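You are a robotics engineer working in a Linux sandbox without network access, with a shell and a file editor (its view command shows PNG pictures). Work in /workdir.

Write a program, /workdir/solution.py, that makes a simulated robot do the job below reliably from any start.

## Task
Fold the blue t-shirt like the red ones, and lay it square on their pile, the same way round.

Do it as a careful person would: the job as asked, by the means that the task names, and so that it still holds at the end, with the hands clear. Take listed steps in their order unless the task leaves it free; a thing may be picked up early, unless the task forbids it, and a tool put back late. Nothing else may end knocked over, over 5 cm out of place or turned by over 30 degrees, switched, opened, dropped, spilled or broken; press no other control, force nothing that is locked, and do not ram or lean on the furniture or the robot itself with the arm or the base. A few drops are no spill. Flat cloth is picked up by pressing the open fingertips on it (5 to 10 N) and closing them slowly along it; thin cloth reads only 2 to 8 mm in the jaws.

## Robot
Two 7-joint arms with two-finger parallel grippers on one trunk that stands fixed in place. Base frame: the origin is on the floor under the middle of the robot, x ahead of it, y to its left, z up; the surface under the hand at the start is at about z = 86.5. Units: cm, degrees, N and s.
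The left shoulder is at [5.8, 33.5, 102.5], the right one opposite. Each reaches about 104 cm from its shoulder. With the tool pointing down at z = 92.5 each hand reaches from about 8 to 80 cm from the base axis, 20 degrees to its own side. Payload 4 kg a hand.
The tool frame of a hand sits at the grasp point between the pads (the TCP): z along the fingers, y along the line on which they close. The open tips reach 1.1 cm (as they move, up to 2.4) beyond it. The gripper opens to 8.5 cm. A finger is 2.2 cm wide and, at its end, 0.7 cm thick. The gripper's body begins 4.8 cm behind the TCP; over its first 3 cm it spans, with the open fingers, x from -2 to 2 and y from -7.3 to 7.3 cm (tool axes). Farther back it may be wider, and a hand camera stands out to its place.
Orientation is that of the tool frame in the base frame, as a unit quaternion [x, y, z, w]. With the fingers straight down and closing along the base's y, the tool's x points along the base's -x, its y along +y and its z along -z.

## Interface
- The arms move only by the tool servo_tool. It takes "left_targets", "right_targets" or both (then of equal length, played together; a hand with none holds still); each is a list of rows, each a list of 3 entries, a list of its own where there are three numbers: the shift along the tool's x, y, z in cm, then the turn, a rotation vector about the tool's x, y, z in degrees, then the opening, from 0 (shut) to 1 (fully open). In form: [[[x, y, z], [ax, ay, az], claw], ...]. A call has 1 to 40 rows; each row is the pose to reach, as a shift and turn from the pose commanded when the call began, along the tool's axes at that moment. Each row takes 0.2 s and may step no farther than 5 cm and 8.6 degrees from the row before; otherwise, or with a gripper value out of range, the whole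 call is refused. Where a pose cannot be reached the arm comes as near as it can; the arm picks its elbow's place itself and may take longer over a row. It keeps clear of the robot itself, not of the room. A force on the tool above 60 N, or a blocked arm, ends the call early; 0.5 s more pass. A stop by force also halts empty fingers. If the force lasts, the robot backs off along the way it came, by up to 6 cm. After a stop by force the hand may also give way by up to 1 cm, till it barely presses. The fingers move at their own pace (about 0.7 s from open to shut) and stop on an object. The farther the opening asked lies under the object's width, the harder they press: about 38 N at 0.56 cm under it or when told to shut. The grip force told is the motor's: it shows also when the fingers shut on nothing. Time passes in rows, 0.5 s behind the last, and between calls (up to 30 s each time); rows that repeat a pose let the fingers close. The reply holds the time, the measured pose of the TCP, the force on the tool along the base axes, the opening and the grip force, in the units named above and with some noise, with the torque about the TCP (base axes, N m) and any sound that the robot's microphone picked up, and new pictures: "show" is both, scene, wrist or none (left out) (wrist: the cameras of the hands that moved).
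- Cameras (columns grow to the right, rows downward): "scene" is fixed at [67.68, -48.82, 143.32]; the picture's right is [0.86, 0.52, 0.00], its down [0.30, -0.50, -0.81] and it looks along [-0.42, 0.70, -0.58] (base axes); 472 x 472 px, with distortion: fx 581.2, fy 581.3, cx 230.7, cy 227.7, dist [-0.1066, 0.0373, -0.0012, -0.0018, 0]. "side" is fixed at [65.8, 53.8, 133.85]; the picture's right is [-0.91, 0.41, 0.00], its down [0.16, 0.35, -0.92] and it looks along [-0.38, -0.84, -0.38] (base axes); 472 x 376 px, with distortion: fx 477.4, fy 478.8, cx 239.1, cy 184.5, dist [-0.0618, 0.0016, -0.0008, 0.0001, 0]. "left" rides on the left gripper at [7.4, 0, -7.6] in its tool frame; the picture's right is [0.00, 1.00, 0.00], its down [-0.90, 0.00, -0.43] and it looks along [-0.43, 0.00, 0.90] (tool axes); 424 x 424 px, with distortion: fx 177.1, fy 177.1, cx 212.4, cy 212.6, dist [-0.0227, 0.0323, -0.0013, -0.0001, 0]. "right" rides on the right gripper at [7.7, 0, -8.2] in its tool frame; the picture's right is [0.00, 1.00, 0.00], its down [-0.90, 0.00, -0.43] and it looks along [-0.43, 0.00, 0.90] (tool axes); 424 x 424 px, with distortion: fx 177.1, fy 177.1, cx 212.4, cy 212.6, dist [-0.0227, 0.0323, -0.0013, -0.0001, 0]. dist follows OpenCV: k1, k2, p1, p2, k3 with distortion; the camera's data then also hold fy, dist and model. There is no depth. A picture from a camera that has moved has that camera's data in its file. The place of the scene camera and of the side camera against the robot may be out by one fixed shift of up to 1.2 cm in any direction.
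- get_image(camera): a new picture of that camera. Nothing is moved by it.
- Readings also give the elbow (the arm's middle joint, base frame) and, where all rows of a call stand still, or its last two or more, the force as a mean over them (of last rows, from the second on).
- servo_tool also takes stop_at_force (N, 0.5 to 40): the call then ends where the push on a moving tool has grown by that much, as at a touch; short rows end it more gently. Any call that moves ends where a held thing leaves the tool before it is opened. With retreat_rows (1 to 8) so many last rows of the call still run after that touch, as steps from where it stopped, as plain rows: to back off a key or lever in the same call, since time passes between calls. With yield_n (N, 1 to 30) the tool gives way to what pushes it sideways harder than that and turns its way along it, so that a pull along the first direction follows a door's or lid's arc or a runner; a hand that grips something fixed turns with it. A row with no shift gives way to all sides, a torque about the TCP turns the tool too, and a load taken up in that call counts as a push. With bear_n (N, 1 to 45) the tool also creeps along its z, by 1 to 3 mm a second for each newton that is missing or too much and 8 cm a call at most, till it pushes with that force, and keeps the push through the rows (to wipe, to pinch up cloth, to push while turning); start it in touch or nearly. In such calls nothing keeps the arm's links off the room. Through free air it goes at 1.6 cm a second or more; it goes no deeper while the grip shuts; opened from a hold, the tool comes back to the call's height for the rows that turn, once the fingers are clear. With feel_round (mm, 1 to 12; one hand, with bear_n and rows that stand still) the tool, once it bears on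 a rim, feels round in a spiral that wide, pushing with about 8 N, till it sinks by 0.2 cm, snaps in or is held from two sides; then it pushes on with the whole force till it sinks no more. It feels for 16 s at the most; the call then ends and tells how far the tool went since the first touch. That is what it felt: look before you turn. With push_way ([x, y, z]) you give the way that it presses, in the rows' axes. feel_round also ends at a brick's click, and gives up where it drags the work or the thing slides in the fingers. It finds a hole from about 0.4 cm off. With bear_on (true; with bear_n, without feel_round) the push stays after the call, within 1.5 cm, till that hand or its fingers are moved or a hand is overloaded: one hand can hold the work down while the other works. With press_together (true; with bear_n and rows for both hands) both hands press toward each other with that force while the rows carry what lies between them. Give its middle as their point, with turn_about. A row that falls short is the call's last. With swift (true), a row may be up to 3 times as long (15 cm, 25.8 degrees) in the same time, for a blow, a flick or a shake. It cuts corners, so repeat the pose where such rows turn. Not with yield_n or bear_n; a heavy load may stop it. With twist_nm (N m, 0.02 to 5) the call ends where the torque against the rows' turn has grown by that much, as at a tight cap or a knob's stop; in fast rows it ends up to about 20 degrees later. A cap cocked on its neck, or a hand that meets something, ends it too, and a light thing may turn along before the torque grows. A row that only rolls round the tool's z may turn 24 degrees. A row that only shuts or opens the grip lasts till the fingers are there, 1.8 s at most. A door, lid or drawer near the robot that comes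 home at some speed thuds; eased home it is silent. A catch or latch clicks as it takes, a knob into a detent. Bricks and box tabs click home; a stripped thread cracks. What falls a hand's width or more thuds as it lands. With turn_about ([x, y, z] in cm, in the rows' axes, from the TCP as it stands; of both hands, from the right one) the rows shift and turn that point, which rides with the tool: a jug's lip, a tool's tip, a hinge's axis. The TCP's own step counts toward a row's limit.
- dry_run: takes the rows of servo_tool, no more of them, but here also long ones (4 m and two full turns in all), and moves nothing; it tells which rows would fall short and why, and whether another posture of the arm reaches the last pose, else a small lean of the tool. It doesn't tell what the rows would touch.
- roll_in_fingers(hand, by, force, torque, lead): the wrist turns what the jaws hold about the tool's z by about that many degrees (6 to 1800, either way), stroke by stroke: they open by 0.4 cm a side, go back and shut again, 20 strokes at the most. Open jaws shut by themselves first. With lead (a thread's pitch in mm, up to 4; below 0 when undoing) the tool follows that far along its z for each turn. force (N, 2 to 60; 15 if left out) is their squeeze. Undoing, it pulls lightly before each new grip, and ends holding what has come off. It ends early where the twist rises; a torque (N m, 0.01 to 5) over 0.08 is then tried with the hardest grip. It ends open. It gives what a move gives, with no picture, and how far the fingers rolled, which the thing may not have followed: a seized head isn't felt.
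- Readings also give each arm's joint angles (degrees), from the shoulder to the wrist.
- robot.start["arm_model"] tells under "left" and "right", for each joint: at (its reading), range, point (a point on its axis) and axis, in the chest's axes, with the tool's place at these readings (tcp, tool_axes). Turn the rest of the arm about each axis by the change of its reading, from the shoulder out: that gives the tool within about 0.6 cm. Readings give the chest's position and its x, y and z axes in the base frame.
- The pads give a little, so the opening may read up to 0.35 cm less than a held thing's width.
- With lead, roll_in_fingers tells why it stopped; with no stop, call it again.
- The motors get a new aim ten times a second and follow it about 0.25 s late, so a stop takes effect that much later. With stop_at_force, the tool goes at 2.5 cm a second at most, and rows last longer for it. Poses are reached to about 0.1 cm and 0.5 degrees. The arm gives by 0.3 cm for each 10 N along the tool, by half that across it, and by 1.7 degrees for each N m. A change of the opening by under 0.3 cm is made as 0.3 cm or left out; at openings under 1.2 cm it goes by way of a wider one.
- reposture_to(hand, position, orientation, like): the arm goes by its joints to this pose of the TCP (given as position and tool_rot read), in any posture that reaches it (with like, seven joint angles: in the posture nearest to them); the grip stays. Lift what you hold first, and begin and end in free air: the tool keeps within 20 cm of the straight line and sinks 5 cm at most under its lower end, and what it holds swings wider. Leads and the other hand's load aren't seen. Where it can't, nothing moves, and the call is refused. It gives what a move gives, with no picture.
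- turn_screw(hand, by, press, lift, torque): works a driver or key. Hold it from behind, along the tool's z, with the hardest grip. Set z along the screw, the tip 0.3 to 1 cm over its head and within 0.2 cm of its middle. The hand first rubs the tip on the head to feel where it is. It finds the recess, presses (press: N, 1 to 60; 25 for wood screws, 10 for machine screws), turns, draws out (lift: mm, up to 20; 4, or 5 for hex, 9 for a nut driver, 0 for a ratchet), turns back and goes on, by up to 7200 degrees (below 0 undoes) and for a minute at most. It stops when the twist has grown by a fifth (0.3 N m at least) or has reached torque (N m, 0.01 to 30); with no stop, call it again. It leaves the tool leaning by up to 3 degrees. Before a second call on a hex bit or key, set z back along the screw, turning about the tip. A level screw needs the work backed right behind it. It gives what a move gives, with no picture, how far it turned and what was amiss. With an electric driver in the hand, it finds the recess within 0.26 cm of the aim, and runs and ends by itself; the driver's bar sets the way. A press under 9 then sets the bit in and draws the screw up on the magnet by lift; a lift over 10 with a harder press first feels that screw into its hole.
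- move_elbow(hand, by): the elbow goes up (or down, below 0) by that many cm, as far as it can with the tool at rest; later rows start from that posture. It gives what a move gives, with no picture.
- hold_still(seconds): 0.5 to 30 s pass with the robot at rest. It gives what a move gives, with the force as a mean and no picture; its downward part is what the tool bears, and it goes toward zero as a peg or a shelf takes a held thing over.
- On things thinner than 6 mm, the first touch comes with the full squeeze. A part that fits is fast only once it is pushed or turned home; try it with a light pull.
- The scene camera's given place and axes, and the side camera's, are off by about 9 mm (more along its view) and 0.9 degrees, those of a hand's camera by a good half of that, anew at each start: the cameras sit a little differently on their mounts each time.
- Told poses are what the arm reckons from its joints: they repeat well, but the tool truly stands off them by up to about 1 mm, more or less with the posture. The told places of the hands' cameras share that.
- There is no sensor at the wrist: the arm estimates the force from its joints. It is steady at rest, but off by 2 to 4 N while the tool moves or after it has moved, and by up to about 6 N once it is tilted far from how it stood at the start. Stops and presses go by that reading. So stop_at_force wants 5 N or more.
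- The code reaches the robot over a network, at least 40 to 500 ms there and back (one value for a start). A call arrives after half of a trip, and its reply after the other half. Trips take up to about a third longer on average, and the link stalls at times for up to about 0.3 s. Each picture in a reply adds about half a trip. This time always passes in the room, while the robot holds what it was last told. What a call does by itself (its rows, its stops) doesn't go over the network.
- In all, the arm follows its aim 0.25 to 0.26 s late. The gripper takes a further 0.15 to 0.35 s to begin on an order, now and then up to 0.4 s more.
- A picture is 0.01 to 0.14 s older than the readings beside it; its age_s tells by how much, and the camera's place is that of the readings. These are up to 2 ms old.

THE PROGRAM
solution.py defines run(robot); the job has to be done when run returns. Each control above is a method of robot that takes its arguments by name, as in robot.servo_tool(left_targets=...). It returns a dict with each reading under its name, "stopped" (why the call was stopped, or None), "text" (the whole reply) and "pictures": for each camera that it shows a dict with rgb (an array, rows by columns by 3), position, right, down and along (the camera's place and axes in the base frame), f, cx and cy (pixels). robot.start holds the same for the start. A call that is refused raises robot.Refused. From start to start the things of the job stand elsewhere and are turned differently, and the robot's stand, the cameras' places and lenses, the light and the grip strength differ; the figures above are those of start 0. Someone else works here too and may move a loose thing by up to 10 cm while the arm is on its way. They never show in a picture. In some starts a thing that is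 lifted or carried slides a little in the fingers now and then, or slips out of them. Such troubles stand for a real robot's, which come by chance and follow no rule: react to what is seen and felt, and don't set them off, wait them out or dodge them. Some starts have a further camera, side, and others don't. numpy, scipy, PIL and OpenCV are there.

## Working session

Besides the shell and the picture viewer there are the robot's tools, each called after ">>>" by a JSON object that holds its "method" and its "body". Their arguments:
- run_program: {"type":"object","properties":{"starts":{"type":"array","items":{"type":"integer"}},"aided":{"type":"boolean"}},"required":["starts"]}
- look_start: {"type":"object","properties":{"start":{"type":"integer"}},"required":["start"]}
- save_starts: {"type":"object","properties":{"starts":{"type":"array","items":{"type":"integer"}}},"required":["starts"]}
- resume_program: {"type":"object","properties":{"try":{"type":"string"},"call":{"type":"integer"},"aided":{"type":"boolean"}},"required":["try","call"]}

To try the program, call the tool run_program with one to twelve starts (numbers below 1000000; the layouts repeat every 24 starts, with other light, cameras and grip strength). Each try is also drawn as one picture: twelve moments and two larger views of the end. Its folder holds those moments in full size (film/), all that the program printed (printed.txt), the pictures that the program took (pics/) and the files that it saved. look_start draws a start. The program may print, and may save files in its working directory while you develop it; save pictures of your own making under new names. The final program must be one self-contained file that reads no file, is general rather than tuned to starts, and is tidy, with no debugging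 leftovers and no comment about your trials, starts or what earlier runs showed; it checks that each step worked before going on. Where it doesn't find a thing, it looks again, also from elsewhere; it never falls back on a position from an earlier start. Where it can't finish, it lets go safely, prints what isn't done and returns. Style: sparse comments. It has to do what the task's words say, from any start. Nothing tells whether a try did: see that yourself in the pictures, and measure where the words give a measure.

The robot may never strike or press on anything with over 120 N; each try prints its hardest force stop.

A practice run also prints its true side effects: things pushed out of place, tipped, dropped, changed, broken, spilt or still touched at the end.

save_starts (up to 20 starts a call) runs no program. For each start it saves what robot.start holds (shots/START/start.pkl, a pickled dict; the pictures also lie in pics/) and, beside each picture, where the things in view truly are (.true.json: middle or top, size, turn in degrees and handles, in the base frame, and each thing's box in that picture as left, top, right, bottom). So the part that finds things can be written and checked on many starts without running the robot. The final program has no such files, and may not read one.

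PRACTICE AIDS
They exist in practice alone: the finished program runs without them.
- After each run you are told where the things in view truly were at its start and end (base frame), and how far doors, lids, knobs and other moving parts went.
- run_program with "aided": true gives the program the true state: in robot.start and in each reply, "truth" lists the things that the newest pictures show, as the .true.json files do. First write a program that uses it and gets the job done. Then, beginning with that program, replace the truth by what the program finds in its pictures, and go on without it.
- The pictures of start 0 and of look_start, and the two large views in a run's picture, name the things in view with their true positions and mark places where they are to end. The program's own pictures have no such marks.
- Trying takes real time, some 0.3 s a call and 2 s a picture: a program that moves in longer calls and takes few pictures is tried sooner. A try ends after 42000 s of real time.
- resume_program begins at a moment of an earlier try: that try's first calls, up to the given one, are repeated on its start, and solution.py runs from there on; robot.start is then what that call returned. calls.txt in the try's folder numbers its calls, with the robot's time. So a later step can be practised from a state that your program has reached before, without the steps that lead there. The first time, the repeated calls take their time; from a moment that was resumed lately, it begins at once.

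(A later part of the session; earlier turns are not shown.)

```bash
cd /workdir && ls && wc -l src/*.py && cat src/p4.py
```

```text
__pycache__
build.sh
dev
final.py
pics
runs
shots
solution.py
src
start0
tmp
   54 src/p0.py
  221 src/p1.py
  136 src/p2.py
  227 src/p3.py
  392 src/p4.py
 1030 total


# ---------------------------------------------------------------- the job

AHEAD, LEFT = vec(1, 0), vec(0, 1)
TIME_LIMIT = 1200.0
TUNE = {"hem_close": 90.0, "hem_line": 0.7}


class Job:
    def __init__(self, robot):
        self.rig, self.eyes = Rig(robot), Eyes()
        self.near = self.far = self.left_edge = self.middle = self.pile = self.pile_top = None

    def note(self, text):
        print(f"{self.rig.state['t']:6.1f} s  {text}")

    # ---- looking

    def photograph(self, tips, yaw=0.0, tilt=15.0, idle=None):
        rig, ways = self.rig, dict(idle or {})
        for h, tip in tips.items():
            ways[h] = [rig.cleared(h), rig.pose(h, tip, SIDE[h] * yaw, 1.0, tilt * AHEAD)]
        pictures = rig.move(ways, show="wrist")["pictures"]
        return [(h, pictures[h]) for h in tips]

    def look_over(self, centre, gap=14.0, height=37.0, yaw=0.0):
        return self.photograph({h: vec(centre[0] - 16, SIDE[h] * max(SIDE[h] * centre[1] + gap, -8), TABLE + height)
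                                for h in HANDS}, yaw)

    def aside(self, busy, places):
        """The way for the other hand, clear of the places where the busy one will go."""
        rig, h = self.rig, HANDS[busy == "left"]
        y = SIDE[h] * np.clip(max(SIDE[h] * p[1] for p in places) + 36, 20, 75)
        return {h: [rig.cleared(h), rig.pose(h, vec(39, min(y, self.left_edge + 12), TABLE + 30), 0.0, rig.claw[h])]}

    def on_table(self):
        return (GX > self.near - 6) & (GX < self.far + 6)

    def look(self, height=0.5):
        for shift in (0, -25, -50):
            shots = self.look_over(self.middle + shift * LEFT)
            cloth = Cloth(self.eyes.views(shots, TABLE + height), within=self.on_table())
            if cloth.found:
                return cloth
        raise GiveUp("the blue t-shirt is not to be seen on the table")

    def survey(self):
        rig = self.rig
        shots = [(h, rig.state["pictures"][h]) for h in HANDS]
        self.eyes.learn(dict(shots))
        for h in HANDS:
            rig.home(h)
        for centre, gap in ((vec(60, 2), 24), (vec(66, 12), 20), (vec(52, -12), 22)):
            shots += self.look_over(centre, gap, 40)
            self.eyes.learn(dict(shots[-2:]))
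            views = self.eyes.views(shots, TABLE)
            cloth = Cloth(views[2:])
            if cloth.found:
                self.near, self.far, _, self.left_edge = find_mat(views, cloth.centre)
                if np.isfinite(self.near + self.far + self.left_edge):
                    break
        else:
            raise GiveUp("the blue t-shirt or the mat under it is not to be seen")
        rig.wall = self.far + 6.5
        self.middle = vec((self.near + self.far) / 2, np.clip(0, self.left_edge - 43, self.left_edge - 33))
        for height, yaw in ((27, 70), (21, -60)):
            self.eyes.learn(dict(self.look_over(self.middle + 15 * AHEAD, 22, height, yaw)))
        self.find_pile(shots)

    def look_down_on(self, point):
        """Two pictures by the right hand, from over the near and the far end of a folded shirt."""
        return [shot for dx, tilt in ((-10, 5), (0, -5)) for shot in self.photograph(
            {"right": at(point + dx * AHEAD, TABLE + 24)}, tilt=tilt, idle=self.aside("right", [point]))]

    def height_of(self, shots, cloth):
        """The level at which two pictures of a garment's top agree best."""
        core = morph(cloth.mask, cv2.MORPH_ERODE, 2.0)
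        levels, scores = TABLE + np.arange(1, 12.1, 0.5), []
        for z in levels:
            a, b = self.eyes.views(shots, z)
            both = core & a.seen & b.seen
            scores.append(np.corrcoef(a.light[both], b.light[both])[0, 1] if area(both) > 40 else 0.0)
        k = np.clip(np.argmax(scores), 1, len(levels) - 2)
        low, best, high = scores[k - 1:k + 2]
        return levels[k] + 0.25 * np.clip((low - high) / (low - 2 * best + high - 1e-9), -2, 2)

    def find_pile(self, shots=()):
        within = (GX > self.near - 1) & (GX < self.far) & (GY < self.left_edge - 3)
        guess = self.pile.centre if self.pile else None
        for shift in (-25, -45, None):
            if guess is None:
                red = Cloth(self.eyes.views(shots, TABLE + 3), "red", within)
                guess = red.centre if red.found else None
            for _ in range(0 if guess is None else 3):
                shots = self.look_down_on(guess)
                red = Cloth(self.eyes.views(shots, TABLE + 4), "red", within)
                if not red.found:
                    break
                if norm(red.centre - guess) < 3.5:
                    self.pile_top = self.height_of(shots, red)
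                    red = Cloth(self.eyes.views(shots, self.pile_top - 0.5), "red", within)
                    self.pile = Box(red)
                    if red.stripes.any() and (points(red.stripes).mean(0) - red.centre) @ self.pile.up > 0:
                        raise GiveUp("the pile's collars point at the robot, and it can't lay a shirt that way")
                    return
                guess = red.centre
            if shift:
                shots, guess = self.look_over(self.middle + shift * LEFT), None
        raise GiveUp("the pile of red t-shirts is not to be seen")

    # ---- handling cloth

    def surface(self, p, layers=0.0):
        return at(p, (self.pile_top + 0.6 if self.pile.covers(p, 1.5) else TABLE) + layers)

    def pinch_one(self, point, closing, path):
        """Pinches with the hand that reaches the point and the path after it more easily."""
        rig = self.rig

        def effort(h):
            cost, yaw, _ = rig.grip(h, point, closing)
            return cost + np.mean([(norm(rig.lean_for(h, p, yaw)) / 40) ** 2 for p in path])
        h = min(HANDS, key=effort)
        rig.pinch({h: (point, closing)}, self.aside(h, [point, *path]))
        return h

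    def drag_out(self, point, inward):
        """Hangs the shirt from one point and lays it out leftward, so that it lies long."""
        rig, x = self.rig, self.middle[0]
        start = max(self.middle[1] - 28, self.pile.centre[1] + self.pile.size[1] / 2 + 12)
        path = [at(point, TABLE + 22), vec(x - 3, (point[1] + start) / 2, TABLE + 49), vec(x - 3, start, TABLE + 49),
                vec(x, start + 11, TABLE + 42), vec(x, start + 46, TABLE + 6), vec(x, start + 51, TABLE + 1)]
        h = self.pinch_one(self.surface(point), heading(inward), path[2::3])
        rig.carry({h: path}, turn=(90 - rig.yaw[h]) % 180 - 90)
        rig.release({h: 3 * LEFT})

    def stretch_out(self, grips, span, drop):
        """Hangs the shirt taut between two (point, outward) grips and lays it down away from the robot."""
        rig = self.rig
        grips = dict(zip(HANDS, sorted(grips, key=lambda g: -g[0][1])))
        skew = wrap(heading(grips["left"][0] - grips["right"][0]) - 90)
        rig.pinch({h: (self.surface(p), heading(out)) for h, (p, out) in grips.items()})
        line = ((8, drop + 5), (-4, drop + 5), (45 - drop, drop - 3), (37, 4), (41, 0.8))
        paths = {h: [rig.tip(h) + 10 * UP] + [vec(max(self.near, 28) + x, self.middle[1] + SIDE[h] * span / 2, TABLE + z)
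                                              for x, z in line] for h in HANDS}
        rig.carry(paths, turn=-skew)
        rig.release({h: vec(2.5, 2.5 * SIDE[h]) for h in HANDS})

    def fold_over(self, starts, ends, layers, lift, tilt):
        """Turns a flap over along an arc, the fingers tipping with it."""
        rig, paths, leans = self.rig, {}, {}
        angles = np.linspace(0, np.pi, 8)[1:]
        for h in starts:
            a, b = starts[h], ends[h]
            first, rise = yaw_and_lean(rig.axes(h))[1], 0.5 + 0.36 * norm(b - a)
            paths[h] = [at(a + u * (b - a), TABLE + layers + rise * v + lift * u)
                        for u, v in zip((1 - np.cos(angles)) / 2, np.sin(angles))]
            leans[h] = [(1 - u) * first + u * tilt * unit(a - b) for u in angles / np.pi]
        rig.carry(paths, leans=leans, step=3.5)
        rig.back_off(starts)

    def let_go(self):
        """Sets down whatever is held, over the mat, and frees the hands."""
        rig = self.rig
        for _ in range(2):
            with contextlib.suppress(Mishap):
                held = [h for h in HANDS if rig.holds(h)]
                if held and max(rig.tip(h)[2] for h in held) > TABLE + 8:
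                    centre = np.mean([rig.tip(h) for h in held], 0)
                    shift = at(self.middle - centre[:2], 0)
                    rig.carry({h: [at(rig.tip(h) + shift, max(rig.tip(h)[2], TABLE + 12)),
                                   at(rig.tip(h) + shift + 6 * vec(1, 0, 0), TABLE + 8)] for h in held})
            with contextlib.suppress(Mishap):
                rig.move({h: [(rig.tip(h), rig.axes(h), BITE)] * 4 + [(*rig.cleared(h)[:2], BITE)] for h in HANDS})
                return

    @contextlib.contextmanager
    def trying(self):
        try:
            yield
        except Mishap as why:
            self.note(str(why))
            self.let_go()

    # ---- spreading

    def spread(self):
        """Works the shirt until it lies open and face down, its collar toward the robot; returns its pose."""
        last, rounds, shunned = None, 0, []
        while self.rig.state["t"] < TIME_LIMIT:
            cloth = self.look()
            flat = Flat(cloth)
            pose = flat.pose
            self.note(f"area {area(cloth.mask):.0f}, hem error {flat.hem_error:.0f}, top error {flat.top_error:.0f}, "
                      f"face {'up' if flat.face_up else 'down'}, collar at {heading(pose.up):.0f} degrees")
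            smooth = flat.hem_error < 36 + 7 * min(rounds, 2) and flat.top_error < 75 + 20 * min(rounds, 2)
            if smooth and not flat.face_up and pose.up[0] < -0.96 and self.near + 38 < pose.origin[0] < self.far + 1:
                return pose, cloth
            hold = self.choose_hold(cloth, flat, last) if rounds < 3 else None
            with self.trying():
                if hold:
                    self.note(f"laying it out by its {hold[0]}")
                    rounds += hold[0] == "shoulders"
                    self.stretch_out(*hold[1:])
                    last = hold[0]
                else:
                    self.note("hanging it from a corner")
                    corner = cloth.free_corner(shunned)
                    if flat.hem_open:
                        side = -np.sign(pose.left[1])
                        corner = cloth.corner(pose.world(sided(CUFF, side)), side * pose.left, 8)
                    inward = unit(cloth.inward(corner) + unit(cloth.centre - corner))
                    shunned.append(corner)
                    self.drag_out(corner + 3.0 * inward, inward)
                    last, rounds, shunned = "corner", 0, []
        raise GiveUp("the blue t-shirt would not lie open")

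    @staticmethod
    def choose_hold(cloth, flat, last):
        """Name, grips, span and drop of the two-handed hang that opens the shirt further, if there is one."""
        pose = flat.pose
        if flat.hem_open:
            if pose.up[0] * (1 if flat.face_up else -1) < 0.6:
                return None
            if last == "hem" and flat.top_error < 260:
                edge = pose.local(cloth.edge)
                outs = [unit(pose.up + 0.4 * s * pose.left) for s in (1, -1)]
                spots = [cloth.farthest(pose.up, np.abs(edge[:, 1] - 13.3 * s) < 0.5) for s in (1, -1)]
                hold = "shoulders", [(p - 1.5 * out, out) for p, out in zip(spots, outs)], 26.0, 37.5
            else:
                outs = [unit(s * pose.left - pose.up) for s in (1, -1)]
                spots = [cloth.corner(pose.world(sided(HEM, s)), out) for s, out in zip((1, -1), outs)]
                hold = "hem", [(p - 2.0 * out, out) for p, out in zip(spots, outs)], 27.5, 40.0
        elif last == "corner" and np.ptp(cloth.edge[:, 1]) > 38:
            lead = cloth.farthest(LEFT)
            along = unit(lead - cloth.edge[np.linalg.norm(cloth.edge - lead, axis=1).argmax()])
            tail = cloth.farthest(-along)
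            a, b = lead + 2.0 * cloth.inward(lead), tail + 1.4 * cloth.inward(tail, 3.0)
            hold = "ends", [(a, along), (b, tail - b)], min(norm(a - b) + 2, 47.5), 35.5
        elif area(cloth.mask) > 880 and (doubled := Doubled(cloth)).error < 115:
            tips = [cloth.corner(tip, out, 6) for tip, out in doubled.cuffs]
            hold = "sleeves", [(tip + 2.0 * cloth.inward(tip), -cloth.inward(tip)) for tip in tips], 41.5, 35.5
        else:
            return None
        (a, _), (b, _) = hold[1]
        return hold if abs(unit(a - b)[1]) > 0.57 and norm(a - b) > 16 else None

    # ---- folding

    def fold_in(self, pose, point, line):
        """Folds the cloth at a point of the pattern over the lengthwise line at that distance from the middle."""
        a = pose.world(point)
        b = pose.world(vec(point[0], 2 * np.sign(point[1]) * line - point[1]))
        h = self.pinch_one(self.surface(a), heading(pose.left), [at(b, TABLE + 2)])
        self.fold_over({h: a}, {h: b}, 0.0, 1.5, 30)

    def fold_sides(self, pose, cloth, hem_out, wide):
        local, half = pose.local(cloth.edge), self.pile.size[1] / 2
        for side in (-1, 1):
            mine = side * local[:, 1] > 0
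            if hem_out.any():
                if (hem_out & mine).any():
                    corner = pose.local(cloth.farthest(side * pose.left - pose.up, hem_out & mine))
                    self.fold_in(pose, corner + vec(1.8, -0.8 * side), half - TUNE["hem_line"])
            elif (wide & mine).any():
                tip = cloth.farthest(side * pose.left + 0.15 * pose.up, wide & mine)
                point = pose.local(tip + 1.4 * cloth.inward(tip))
                self.fold_in(pose, point, half + 0.2 if abs(point[1]) > half + 4 else half - 1.0)

    def fold_hem(self, pose, cloth):
        local = pose.local(cloth.points)
        hem, top = np.quantile(local[np.abs(local[:, 1]) < 7, 0], 0.01) - 0.4, local[:, 0].max()
        edges = np.quantile(local[local[:, 0] < hem + 6, 1], [0.02, 0.98])
        reach = max((edges[1] - edges[0]) / 2 - 1.6, 7.3 if TUNE["hem_close"] == 90 else 6.4)
        grip, fold = hem + 1.5, top - self.pile.length
        starts = {h: pose.world(vec(grip, edges.mean() - SIDE[h] * reach)) for h in HANDS}
        ends = {h: pose.world(vec(2 * fold - grip - 1.4, -SIDE[h] * reach)) for h in HANDS}
        self.rig.pinch({h: (self.surface(starts[h], 0.15), heading(pose.up) + SIDE[h] * TUNE["hem_close"]) for h in HANDS})
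        self.fold_over(starts, ends, 0.15, 2.5, 22)

    def is_parcel(self, box):
        return np.abs(box.size - self.pile.size).max() < 3.5 and box.fill > 0.85

    def fold(self, pose, cloth):
        """Folds the sides in and the hem up to the collar; returns the parcel's box."""
        half = self.pile.size[1] / 2
        for attempt in range(8):
            local = pose.local(cloth.edge)
            self.note(f"from {local.min(0).round(1)} to {local.max(0).round(1)}")
            if np.ptp(local[:, 0]) < 39:
                if self.is_parcel(Box(cloth)):
                    return Box(cloth)
                break
            hem_out = (local[:, 0] < 8) & (np.abs(local[:, 1]) > half + 2.8)
            wide = np.abs(local[:, 1]) > half + (2.0 if attempt < 4 else 2.6)
            with self.trying():
                if wide.any():
                    self.fold_sides(pose, cloth, hem_out, wide)
                else:
                    self.fold_hem(pose, cloth)
            cloth = self.look(1.0 if wide.any() else 2.0)
        raise Mishap("the folds did not come out")

    # ---- stacking

    def lay_on_pile(self, parcel):
        """Hangs the parcel from its fold and lays it over backward, collar first, which turns its front up."""
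        rig, pile = self.rig, self.pile
        length, reach = parcel.size[0], max(parcel.size[1] / 2 - 2.0, 7.0)
        starts = {h: parcel.place(length / 2 - 1.2, SIDE[h] * reach) for h in HANDS}
        line = ((length - 1, length + 2.5), (length - 4, length - 1.5), (length / 2, length / 2), (3, 4.0), (0, 2.0))
        for short in np.arange(0, 6, 0.5):
            lays = {h: [at(pile.place(x - length / 2 + 2.3 - short, SIDE[h] * reach), self.pile_top + z) for x, z in line]
                    for h in HANDS}
            if all(rig.reaches(h, lays[h][0], -90.0) for h in HANDS):
                break
        rig.pinch({h: (self.surface(starts[h], 0.4), heading(parcel.up)) for h in HANDS},
                  bound={h: lays[h][-1] for h in HANDS}, claw=0.55)
        first = {h: yaw_and_lean(rig.axes(h))[1] for h in HANDS}
        top = lays["left"][0][2]
        lifts = {h: [at(starts[h] - parcel.up, TABLE + 7), at(starts[h] - 5 * parcel.up, TABLE + 17),
                     at(starts[h] - 7 * parcel.up, top)] for h in HANDS}
        between = {h: [lifts[h][-1] + u * (lays[h][0] - lifts[h][-1]) for u in (0.35, 0.7, 1, 1, 1, 1)] for h in HANDS}
        rig.carry({h: lifts[h] + between[h] for h in HANDS}, wrap(heading(pile.up) - heading(parcel.up)),
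                  {h: [first[h]] * 9 for h in HANDS}, step=3.5)
        rig.carry({h: lays[h][1:] for h in HANDS},
                  leans={h: [first[h] + t * pile.up for t in (0, 10, 20, 25)] for h in HANDS}, step=2.5)
        rig.release({h: -2.0 * pile.up for h in HANDS})

    def stack(self, parcel):
        for _ in range(3):
            self.find_pile()
            with self.trying():
                return self.lay_on_pile(parcel)
            before, parcel = parcel, Box(self.look(2.0))
            if not self.is_parcel(parcel) or norm(parcel.centre - before.centre) > 12:
                break
        raise Mishap("the folded shirt did not get to the pile")

    def nudge(self, outward, edge, by):
        """Pushes the shirt's edge inward with the open fingertips of the right hand, level with the pile's top."""
        rig, z = self.rig, self.pile_top + 1.1
        start, end = at(edge + 3.2 * outward, z), at(edge + (1.1 - by) * outward, z)
        rig.untwist()
        cost, yaw, axes = rig.grip("right", end, heading(outward) + 90)
        way = [rig.cleared("right"), (start + 9 * UP, axes, 1.0)]
        way += [(start + u * (end - start) + 1.3 * axes[:, 2], axes, 1.0) for u in (0, 0.3, 0.5, 0.7, 0.85, 1, 1, 1, 0)]
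        rig.move({"right": way + [(start + 9 * UP, axes, 1.0)]})

    def square_up(self):
        pile = self.pile
        for attempt in range(4):
            shots = self.look_down_on(pile.centre)
            cloth = Cloth(self.eyes.views(shots, self.pile_top + 2.0), within=self.on_table())
            if not cloth.found:
                break
            box = Box(cloth)
            off = np.array([pile.up, pile.left]) @ (box.centre - pile.centre)
            self.note(f"on the pile: size {box.size.round(1)} for {pile.size.round(1)}, off by {off.round(1)}, "
                      f"turned {heading(box.up) - heading(pile.up):.0f}, overhang {box.overhang:.1f}, fill {box.fill:.2f}, "
                      f"top {self.height_of(shots, cloth):.1f}")
            k = np.abs(off).argmax()
            if not self.is_parcel(box) or abs(off[k]) > 7:
                break
            if abs(off[k]) < 0.9 or attempt == 3:
                return
            outward = np.sign(off[k]) * (pile.up, pile.left)[k]
            with self.trying():
                self.nudge(outward, box.centre + box.size[k] / 2 * outward, abs(off[k]) + 0.3)
        raise GiveUp("it does not lie square on the pile")

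    def do(self):
        self.survey()
        self.note(f"mat {self.near:.1f} to {self.far:.1f}, left {self.left_edge:.1f}; pile {self.pile.centre.round(1)} "
                  f"size {self.pile.size.round(1)} top {self.pile_top:.1f} at {heading(self.pile.up):.1f}")
        while self.rig.state["t"] < TIME_LIMIT:
            with self.trying():
                parcel = self.fold(*self.spread())
                self.note(f"parcel {parcel.size.round(1)} at {heading(parcel.up):.0f}, overhang {parcel.overhang:.1f}")
                self.stack(parcel)
                return self.square_up()
        raise GiveUp("time ran out")


def run(robot):
    job = Job(robot)
    try:
        job.do()
    except (GiveUp, Mishap, robot.Refused) as why:
        job.let_go()
        print(f"Not done: the blue t-shirt is not folded on the pile; {why}.")
```

```bash
cd /workdir && cat src/p3.py && cat dev/tail.py
```

```text
# ---------------------------------------------------------------- the arms

TIP = 2.45
UPPER_ARM, FOREARM, WRIST = 42.1, 31.4, 31.0
# Balls that cover a hand (camera, gripper, wrist): x, y, z in the tool frame, and radius.
BULK = np.array([[10, 4, -9.5, 1.2], [10, -4, -9.5, 1.2], [0, 4, -8, 3.2], [0, -4, -8, 3.2],
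                 [0, 0, -16, 4.7], [0, 0, -WRIST, 6]])
LEANS = np.stack(np.meshgrid(*[np.arange(-110, 111, 2.5)] * 2), -1).reshape(-1, 2)
UPRIGHT = vec(0, 0)
UP = vec(0, 0, 1)
BITE = 0.45


def tool_axes(yaw, lean):
    """The camera at heading yaw, the fingers tipped from straight down by lean, a level vector in degrees."""
    lean = np.asarray(lean, float)
    tipped = Rotation.from_rotvec(np.stack([lean[..., 1], -lean[..., 0], 0 * lean[..., 0]], -1), degrees=True)
    turned = Rotation.from_rotvec(np.multiply.outer(yaw, UP), degrees=True)
    return (tipped * turned).as_matrix() @ np.diag([1.0, -1.0, -1.0])


def yaw_and_lean(axes):
    lean = unit(axes[:2, 2]) * np.degrees(np.arccos(np.clip(-axes[2, 2], -1, 1)))
    return -heading(axes[:, 0] @ tool_axes(0.0, lean)), lean


def high_elbow(arm):
    """The highest place of the elbow, given the wrist's; both from the shoulder."""
    d = np.linalg.norm(arm, axis=-1, keepdims=True)
    along = np.minimum((UPPER_ARM ** 2 - FOREARM ** 2 + d * d) / (2 * d), UPPER_ARM)
    up = UP - arm * arm[..., 2:] / d ** 2
    return arm * along / d + up / np.linalg.norm(up, axis=-1, keepdims=True) * np.sqrt(UPPER_ARM ** 2 - along ** 2)


class Rig:
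    """Moves the hands. A pose is (place of the shut fingertips, tool axes, opening)."""

    def __init__(self, robot):
        self.robot, self.state = robot, dict(robot.start)
        self.claw = dict.fromkeys(HANDS, 1.0)
        self.yaw = dict.fromkeys(HANDS, 0.0)
        self.wall = 75.0

    def call(self, name, **args):
        reply = getattr(self.robot, name)(**args)
        self.state.update(reply)
        return reply

    def axes(self, h):
        return Rotation.from_quat(self.state[h + "_tool_rot"]).as_matrix()

    def tip(self, h):
        return self.state[h + "_position"] + TIP * self.axes(h)[:, 2]

    def holds(self, h):
        return self.claw[h] == 0 and self.state[h + "_opening"] > 0.1

    def strain(self, h, tip, axes, other=None):
        """How far, in cm, poses go past the arm's reach or into the wall, the table or the other hand's half."""
        balls = tip + np.einsum("nij,kj->nki", axes, BULK[:, :3] - TIP * UP)
        arm = balls[:, -1] - SHOULDER[h]
        span = np.linalg.norm(arm, axis=1)
        forearm = arm - high_elbow(arm)
        bend = np.arccos(np.clip((forearm * axes[:, :, 2]).sum(1) / np.linalg.norm(forearm, axis=1), -1, 1))
        excess = [span - 71.5, 35 - span, (np.degrees(bend) - 110) / 2, 19 - balls[:, -1, 0],
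                  5 * (balls[..., 0] + BULK[:, 3] - self.wall).max(1),
                  5 * (TABLE + 1.5 + BULK[:, 3] - balls[..., 2]).max(1)]
        if other is not None:
            excess.append(((balls - (tip + other) / 2)[..., :2] @ unit((other - tip)[:2]) + BULK[:, 3]).max(1))
        return np.maximum(excess, 0).sum(0)

    def lean_for(self, h, tip, yaw, lean=UPRIGHT, other=None):
        leans = np.vstack([lean, LEANS])
        cost = 100 * self.strain(h, tip, tool_axes(yaw, leans), other) + np.linalg.norm(leans - lean, axis=1)
        return leans[cost.argmin()]

    def reaches(self, h, tip, yaw):
        return self.strain(h, tip, tool_axes(yaw, LEANS[np.linalg.norm(LEANS, axis=1) < 72])).min() == 0

    def pose(self, h, tip, yaw, claw, lean=UPRIGHT, other=None):
        return tip, tool_axes(yaw, self.lean_for(h, tip, yaw, lean, other)), claw

    def grip(self, h, tip, closing, other=None, bound=None):
        """Cost, yaw and axes of the best pose that has both fingertips level and closes near the given heading.

        If the hand is bound for a far place, it already leans and turns as it will have to there."""
        swing, tilt = (g.ravel() for g in np.meshgrid(np.arange(-130, 131, 5.0), np.arange(-40, 56, 2.5)))
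        yaw = heading(tip - SHOULDER[h]) + swing
        leans = (tilt * toward(yaw)).T
        axes = tool_axes(yaw, leans)
        off = (yaw - closing) % 180 - 90
        cost = 20 * self.strain(h, tip, axes, other) + (off / 20) ** 2 + (swing / 90) ** 2
        if bound is not None:
            leans -= self.lean_for(h, bound, -90.0)
            cost += ((yaw - heading(bound - SHOULDER[h])) / 75) ** 4 + (off / 10) ** 2
        cost += (leans ** 2).sum(1) / 25 ** 2
        best = cost.argmin()
        return cost[best], yaw[best], axes[best]

    def play(self, rows, show="none", **options):
        """Sends rows of poses; a move that ends early goes on only if nothing was hit or lost."""
        held = [h for h in rows if self.holds(h)]
        count, done = len(next(iter(rows.values()))), 0
        while done < count:
            batch, targets = min(40, count - done), {}
            for h in rows:
                start, axes = vec(*self.state[h + "_position"]), self.axes(h)
                targets[h + "_targets"] = [
                    [((tip - TIP * a[:, 2] - start) @ axes).tolist(),
                     Rotation.from_matrix(axes.T @ a).as_rotvec(degrees=True).tolist(), float(claw)]
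                    for tip, a, claw in rows[h][done:done + batch]]
            try:
                reply = self.call("servo_tool", show=show if done + batch == count else "none", **targets, **options)
            except self.robot.Refused as why:
                raise Mishap(f"a move was refused: {why}")
            row = re.search(r"row (\d+)", reply["stopped"] or "")
            done += min(int(row.group(1)), batch) if row else batch
            for h in rows:
                self.claw[h] = rows[h][done - 1][2]
            if reply["stopped"]:
                if "left the tool" not in reply["stopped"] or not all(self.holds(h) or self.claw[h] for h in held):
                    raise Mishap(reply["stopped"])
                if done < count:
                    return self.move({h: rows[h][done:] for h in rows}, show=show, **options)
        return reply

    def move(self, ways, step=4.7, **options):
        """Takes the hands, in step with each other, through lists of poses."""
        last = {h: (self.tip(h), self.axes(h)) for h in ways}
        rows = {h: [] for h in ways}
        for k in range(max(map(len, ways.values()))):
            legs = {}
            for h, way in ways.items():
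                (tip, axes, claw), (old_tip, old_axes) = way[min(k, len(way) - 1)], last[h]
                legs[h] = tip - old_tip, Rotation.from_matrix(old_axes.T @ axes).as_rotvec(), claw
            count = int(max(max((norm(d) + TIP * norm(turn)) / step, np.degrees(norm(turn)) / 8.2)
                            for d, turn, _ in legs.values())) + 1
            for h, (d, turn, claw) in legs.items():
                tip, axes = last[h]
                rows[h] += [(tip + u * d, axes @ Rotation.from_rotvec(u * turn).as_matrix(), claw)
                            for u in np.arange(1, count + 1) / count]
                last[h] = rows[h][-1][:2]
        return self.play(rows, **options)

    def shifted(self, h, shift, claw):
        yaw, lean = yaw_and_lean(self.axes(h))
        return self.pose(h, self.tip(h) + shift, yaw, claw, lean)

    def cleared(self, h):
        """The hand's pose, raised if need be to pass over what lies on the table."""
        short = TABLE + 10 - self.tip(h)[2]
        return self.shifted(h, (short + 1) * UP, self.claw[h]) if short > 0 else (self.tip(h), self.axes(h), self.claw[h])

    def reposture(self, h, tip, axes):
        """Goes to a pose with the elbow straight above the line from shoulder to wrist."""
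        out = heading(tip - (TIP + WRIST) * axes[:, 2] - SHOULDER[h])
        self.call("reposture_to", hand=h, position=(tip - TIP * axes[:, 2]).tolist(),
                  orientation=Rotation.from_matrix(axes).as_quat().tolist(), like=[-SIDE[h] * out, 10, 0, 75, 0, 95, 0])

    def home(self, h):
        """Turns the hand camera outward, where it stays clear of the table when the tool leans to reach."""
        tip = vec(40, 22 * SIDE[h], 118)
        self.reposture(h, *self.pose(h, tip, heading(tip - SHOULDER[h]), 1.0)[:2])

    def untwist(self):
        """Undoes the roll that the upper arms gather from move to move; it would swing the elbows out."""
        for h in HANDS:
            if abs(self.state[h + "_joint angles"][2]) > 20 and self.tip(h)[2] > TABLE + 20 and not self.holds(h):
                with contextlib.suppress(self.robot.Refused):
                    self.reposture(h, self.tip(h), self.axes(h))

    def pinch(self, spots, idle=None, bound=None, claw=BITE):
        """Pinches up cloth at {hand: (point on the surface, closing heading)} while the idle hand goes its way."""
        self.untwist()
        ways, goals = dict(idle or {}), {}
        for h, (point, closing) in spots.items():
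            other = next((spots[k][0] for k in spots if k != h), None)
            cost, self.yaw[h], axes = self.grip(h, point, closing, other, bound and bound[h])
            if cost > 80:
                raise Mishap("the cloth is out of reach there")
            goals[h] = point + 1.1 * abs(axes[2, 0]) * UP, axes
            above = self.pose(h, point + 11 * UP, self.yaw[h], claw, yaw_and_lean(axes)[1], other)
            ways[h] = [self.cleared(h), above, (goals[h][0] + 2.5 * UP, axes, claw)]
        self.move(ways)
        for depth in (0.0, 0.25):
            empty = [h for h in spots if not self.holds(h)]
            if depth and empty:
                self.move({h: [(goals[h][0] + UP, goals[h][1], claw)] * 5 for h in empty})
            if empty:
                self.play({h: self.closing_rows(goals[h][0] - depth * UP, goals[h][1], claw) for h in empty})
        if not all(self.holds(h) for h in spots):
            raise Mishap("the fingers shut on nothing")

    @staticmethod
    def closing_rows(tip, axes, claw):
        # The slight rocking keeps the rows short, so the fingers close at an even, slow pace.
        heights = (1.2, 0.4, 0.1, -0.13, -0.08, -0.03, 0, 0, 0, 0, 0, 0)
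        shares = (1, 1, 1, 1, 0.8, 0.6, 0.4, 0.2, 0, 0, 0, 0)
        return [(tip + z * UP + 0.15 * (i % 2) * axes[:, 0], axes, claw * share)
                for i, (z, share) in enumerate(zip(heights, shares))]

    def carry(self, paths, turn=0.0, leans=None, **options):
        """Takes held cloth along {hand: [fingertip places]}, the wrists turning with it."""
        ways = {}
        for h, path in paths.items():
            other = next((paths[k] for k in paths if k != h), [None] * len(path))
            self.yaw[h] += turn
            wanted = leans[h] if leans else [UPRIGHT] * len(path)
            ways[h] = [self.pose(h, p, self.yaw[h], 0.0, lean, q) for p, q, lean in zip(path, other, wanted)]
        self.move(ways, **options)
        if not all(self.holds(h) for h in paths):
            raise Mishap("the cloth slipped out of the fingers")

    def release(self, wipes, claw=BITE):
        """Opens the hands and draws each off along its level wipe, then up."""
        ways = {}
        for h, wipe in wipes.items():
            ways[h] = [self.shifted(h, at(u * wipe, z), claw)
                       for u, z in ((0, 0), (0.02, 0), (0.2, 0), (0.45, 0), (0.7, 0), (1, 0.5), (1, 4), (1, 12))]
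        self.move(ways)

    def back_off(self, hands, claw=0.35):
        """Opens the hands and draws each back along its fingers, then up."""
        self.move({h: [self.shifted(h, z * UP - back * self.axes(h)[:, 2], claw)
                       for back, z in ((0, 0), (0, 0), (0.2, 0), (3, 1), (3, 9))] for h in hands})


# ---- development only: record every call
import pickle as _pickle, time as _time
TIME_LIMIT = 230.0
_run = run


class _Recorder:
    def __init__(self, robot):
        self._robot, self.Refused, self.start, self._t0 = robot, robot.Refused, robot.start, _time.time()
        self._n = 0
        self._save("start", {}, robot.start)

    def _save(self, name, args, r):
        with open("rec.pkl", "ab") as f:
            _pickle.dump((name, args, dict(r)), f)
        with open("log.txt", "a") as f:
            print(self._n, name, "t", r.get("t"), "real %.0f" % (_time.time() - self._t0), r.get("stopped") or "", *[
                f"| {h[0]} {r[h + '_position']} F{r[h + '_wrist_force']} o{r[h + '_opening']} q{[round(a) for a in r[h + '_joint angles']]}"
                for h in HANDS if h + "_position" in r], "SHORT " + r["text"][-200:].replace("\n", " ") if "short" in r.get("text", "") else "", file=f)
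        self._n += 1

    def __getattr__(self, name):
        def call(**args):
            r = getattr(self._robot, name)(**args)
            self._save(name, args, r)
            return r
        return call


VARIANTS = {54.0: dict(hem_close=90.0), 42.4: dict(hem_close=45.0), 59.3: dict(hem_close=45.0, hem_line=1.4)}


def run(robot):
    for t in robot.start.get("truth", []):
        if "blue" in t["name"]:
            TUNE.update(VARIANTS.get(t["centre"][0], {}))
    print(TUNE)
    _run(robot if robot.__class__.__name__ in ("Fake", "Replay") else _Recorder(robot))
```

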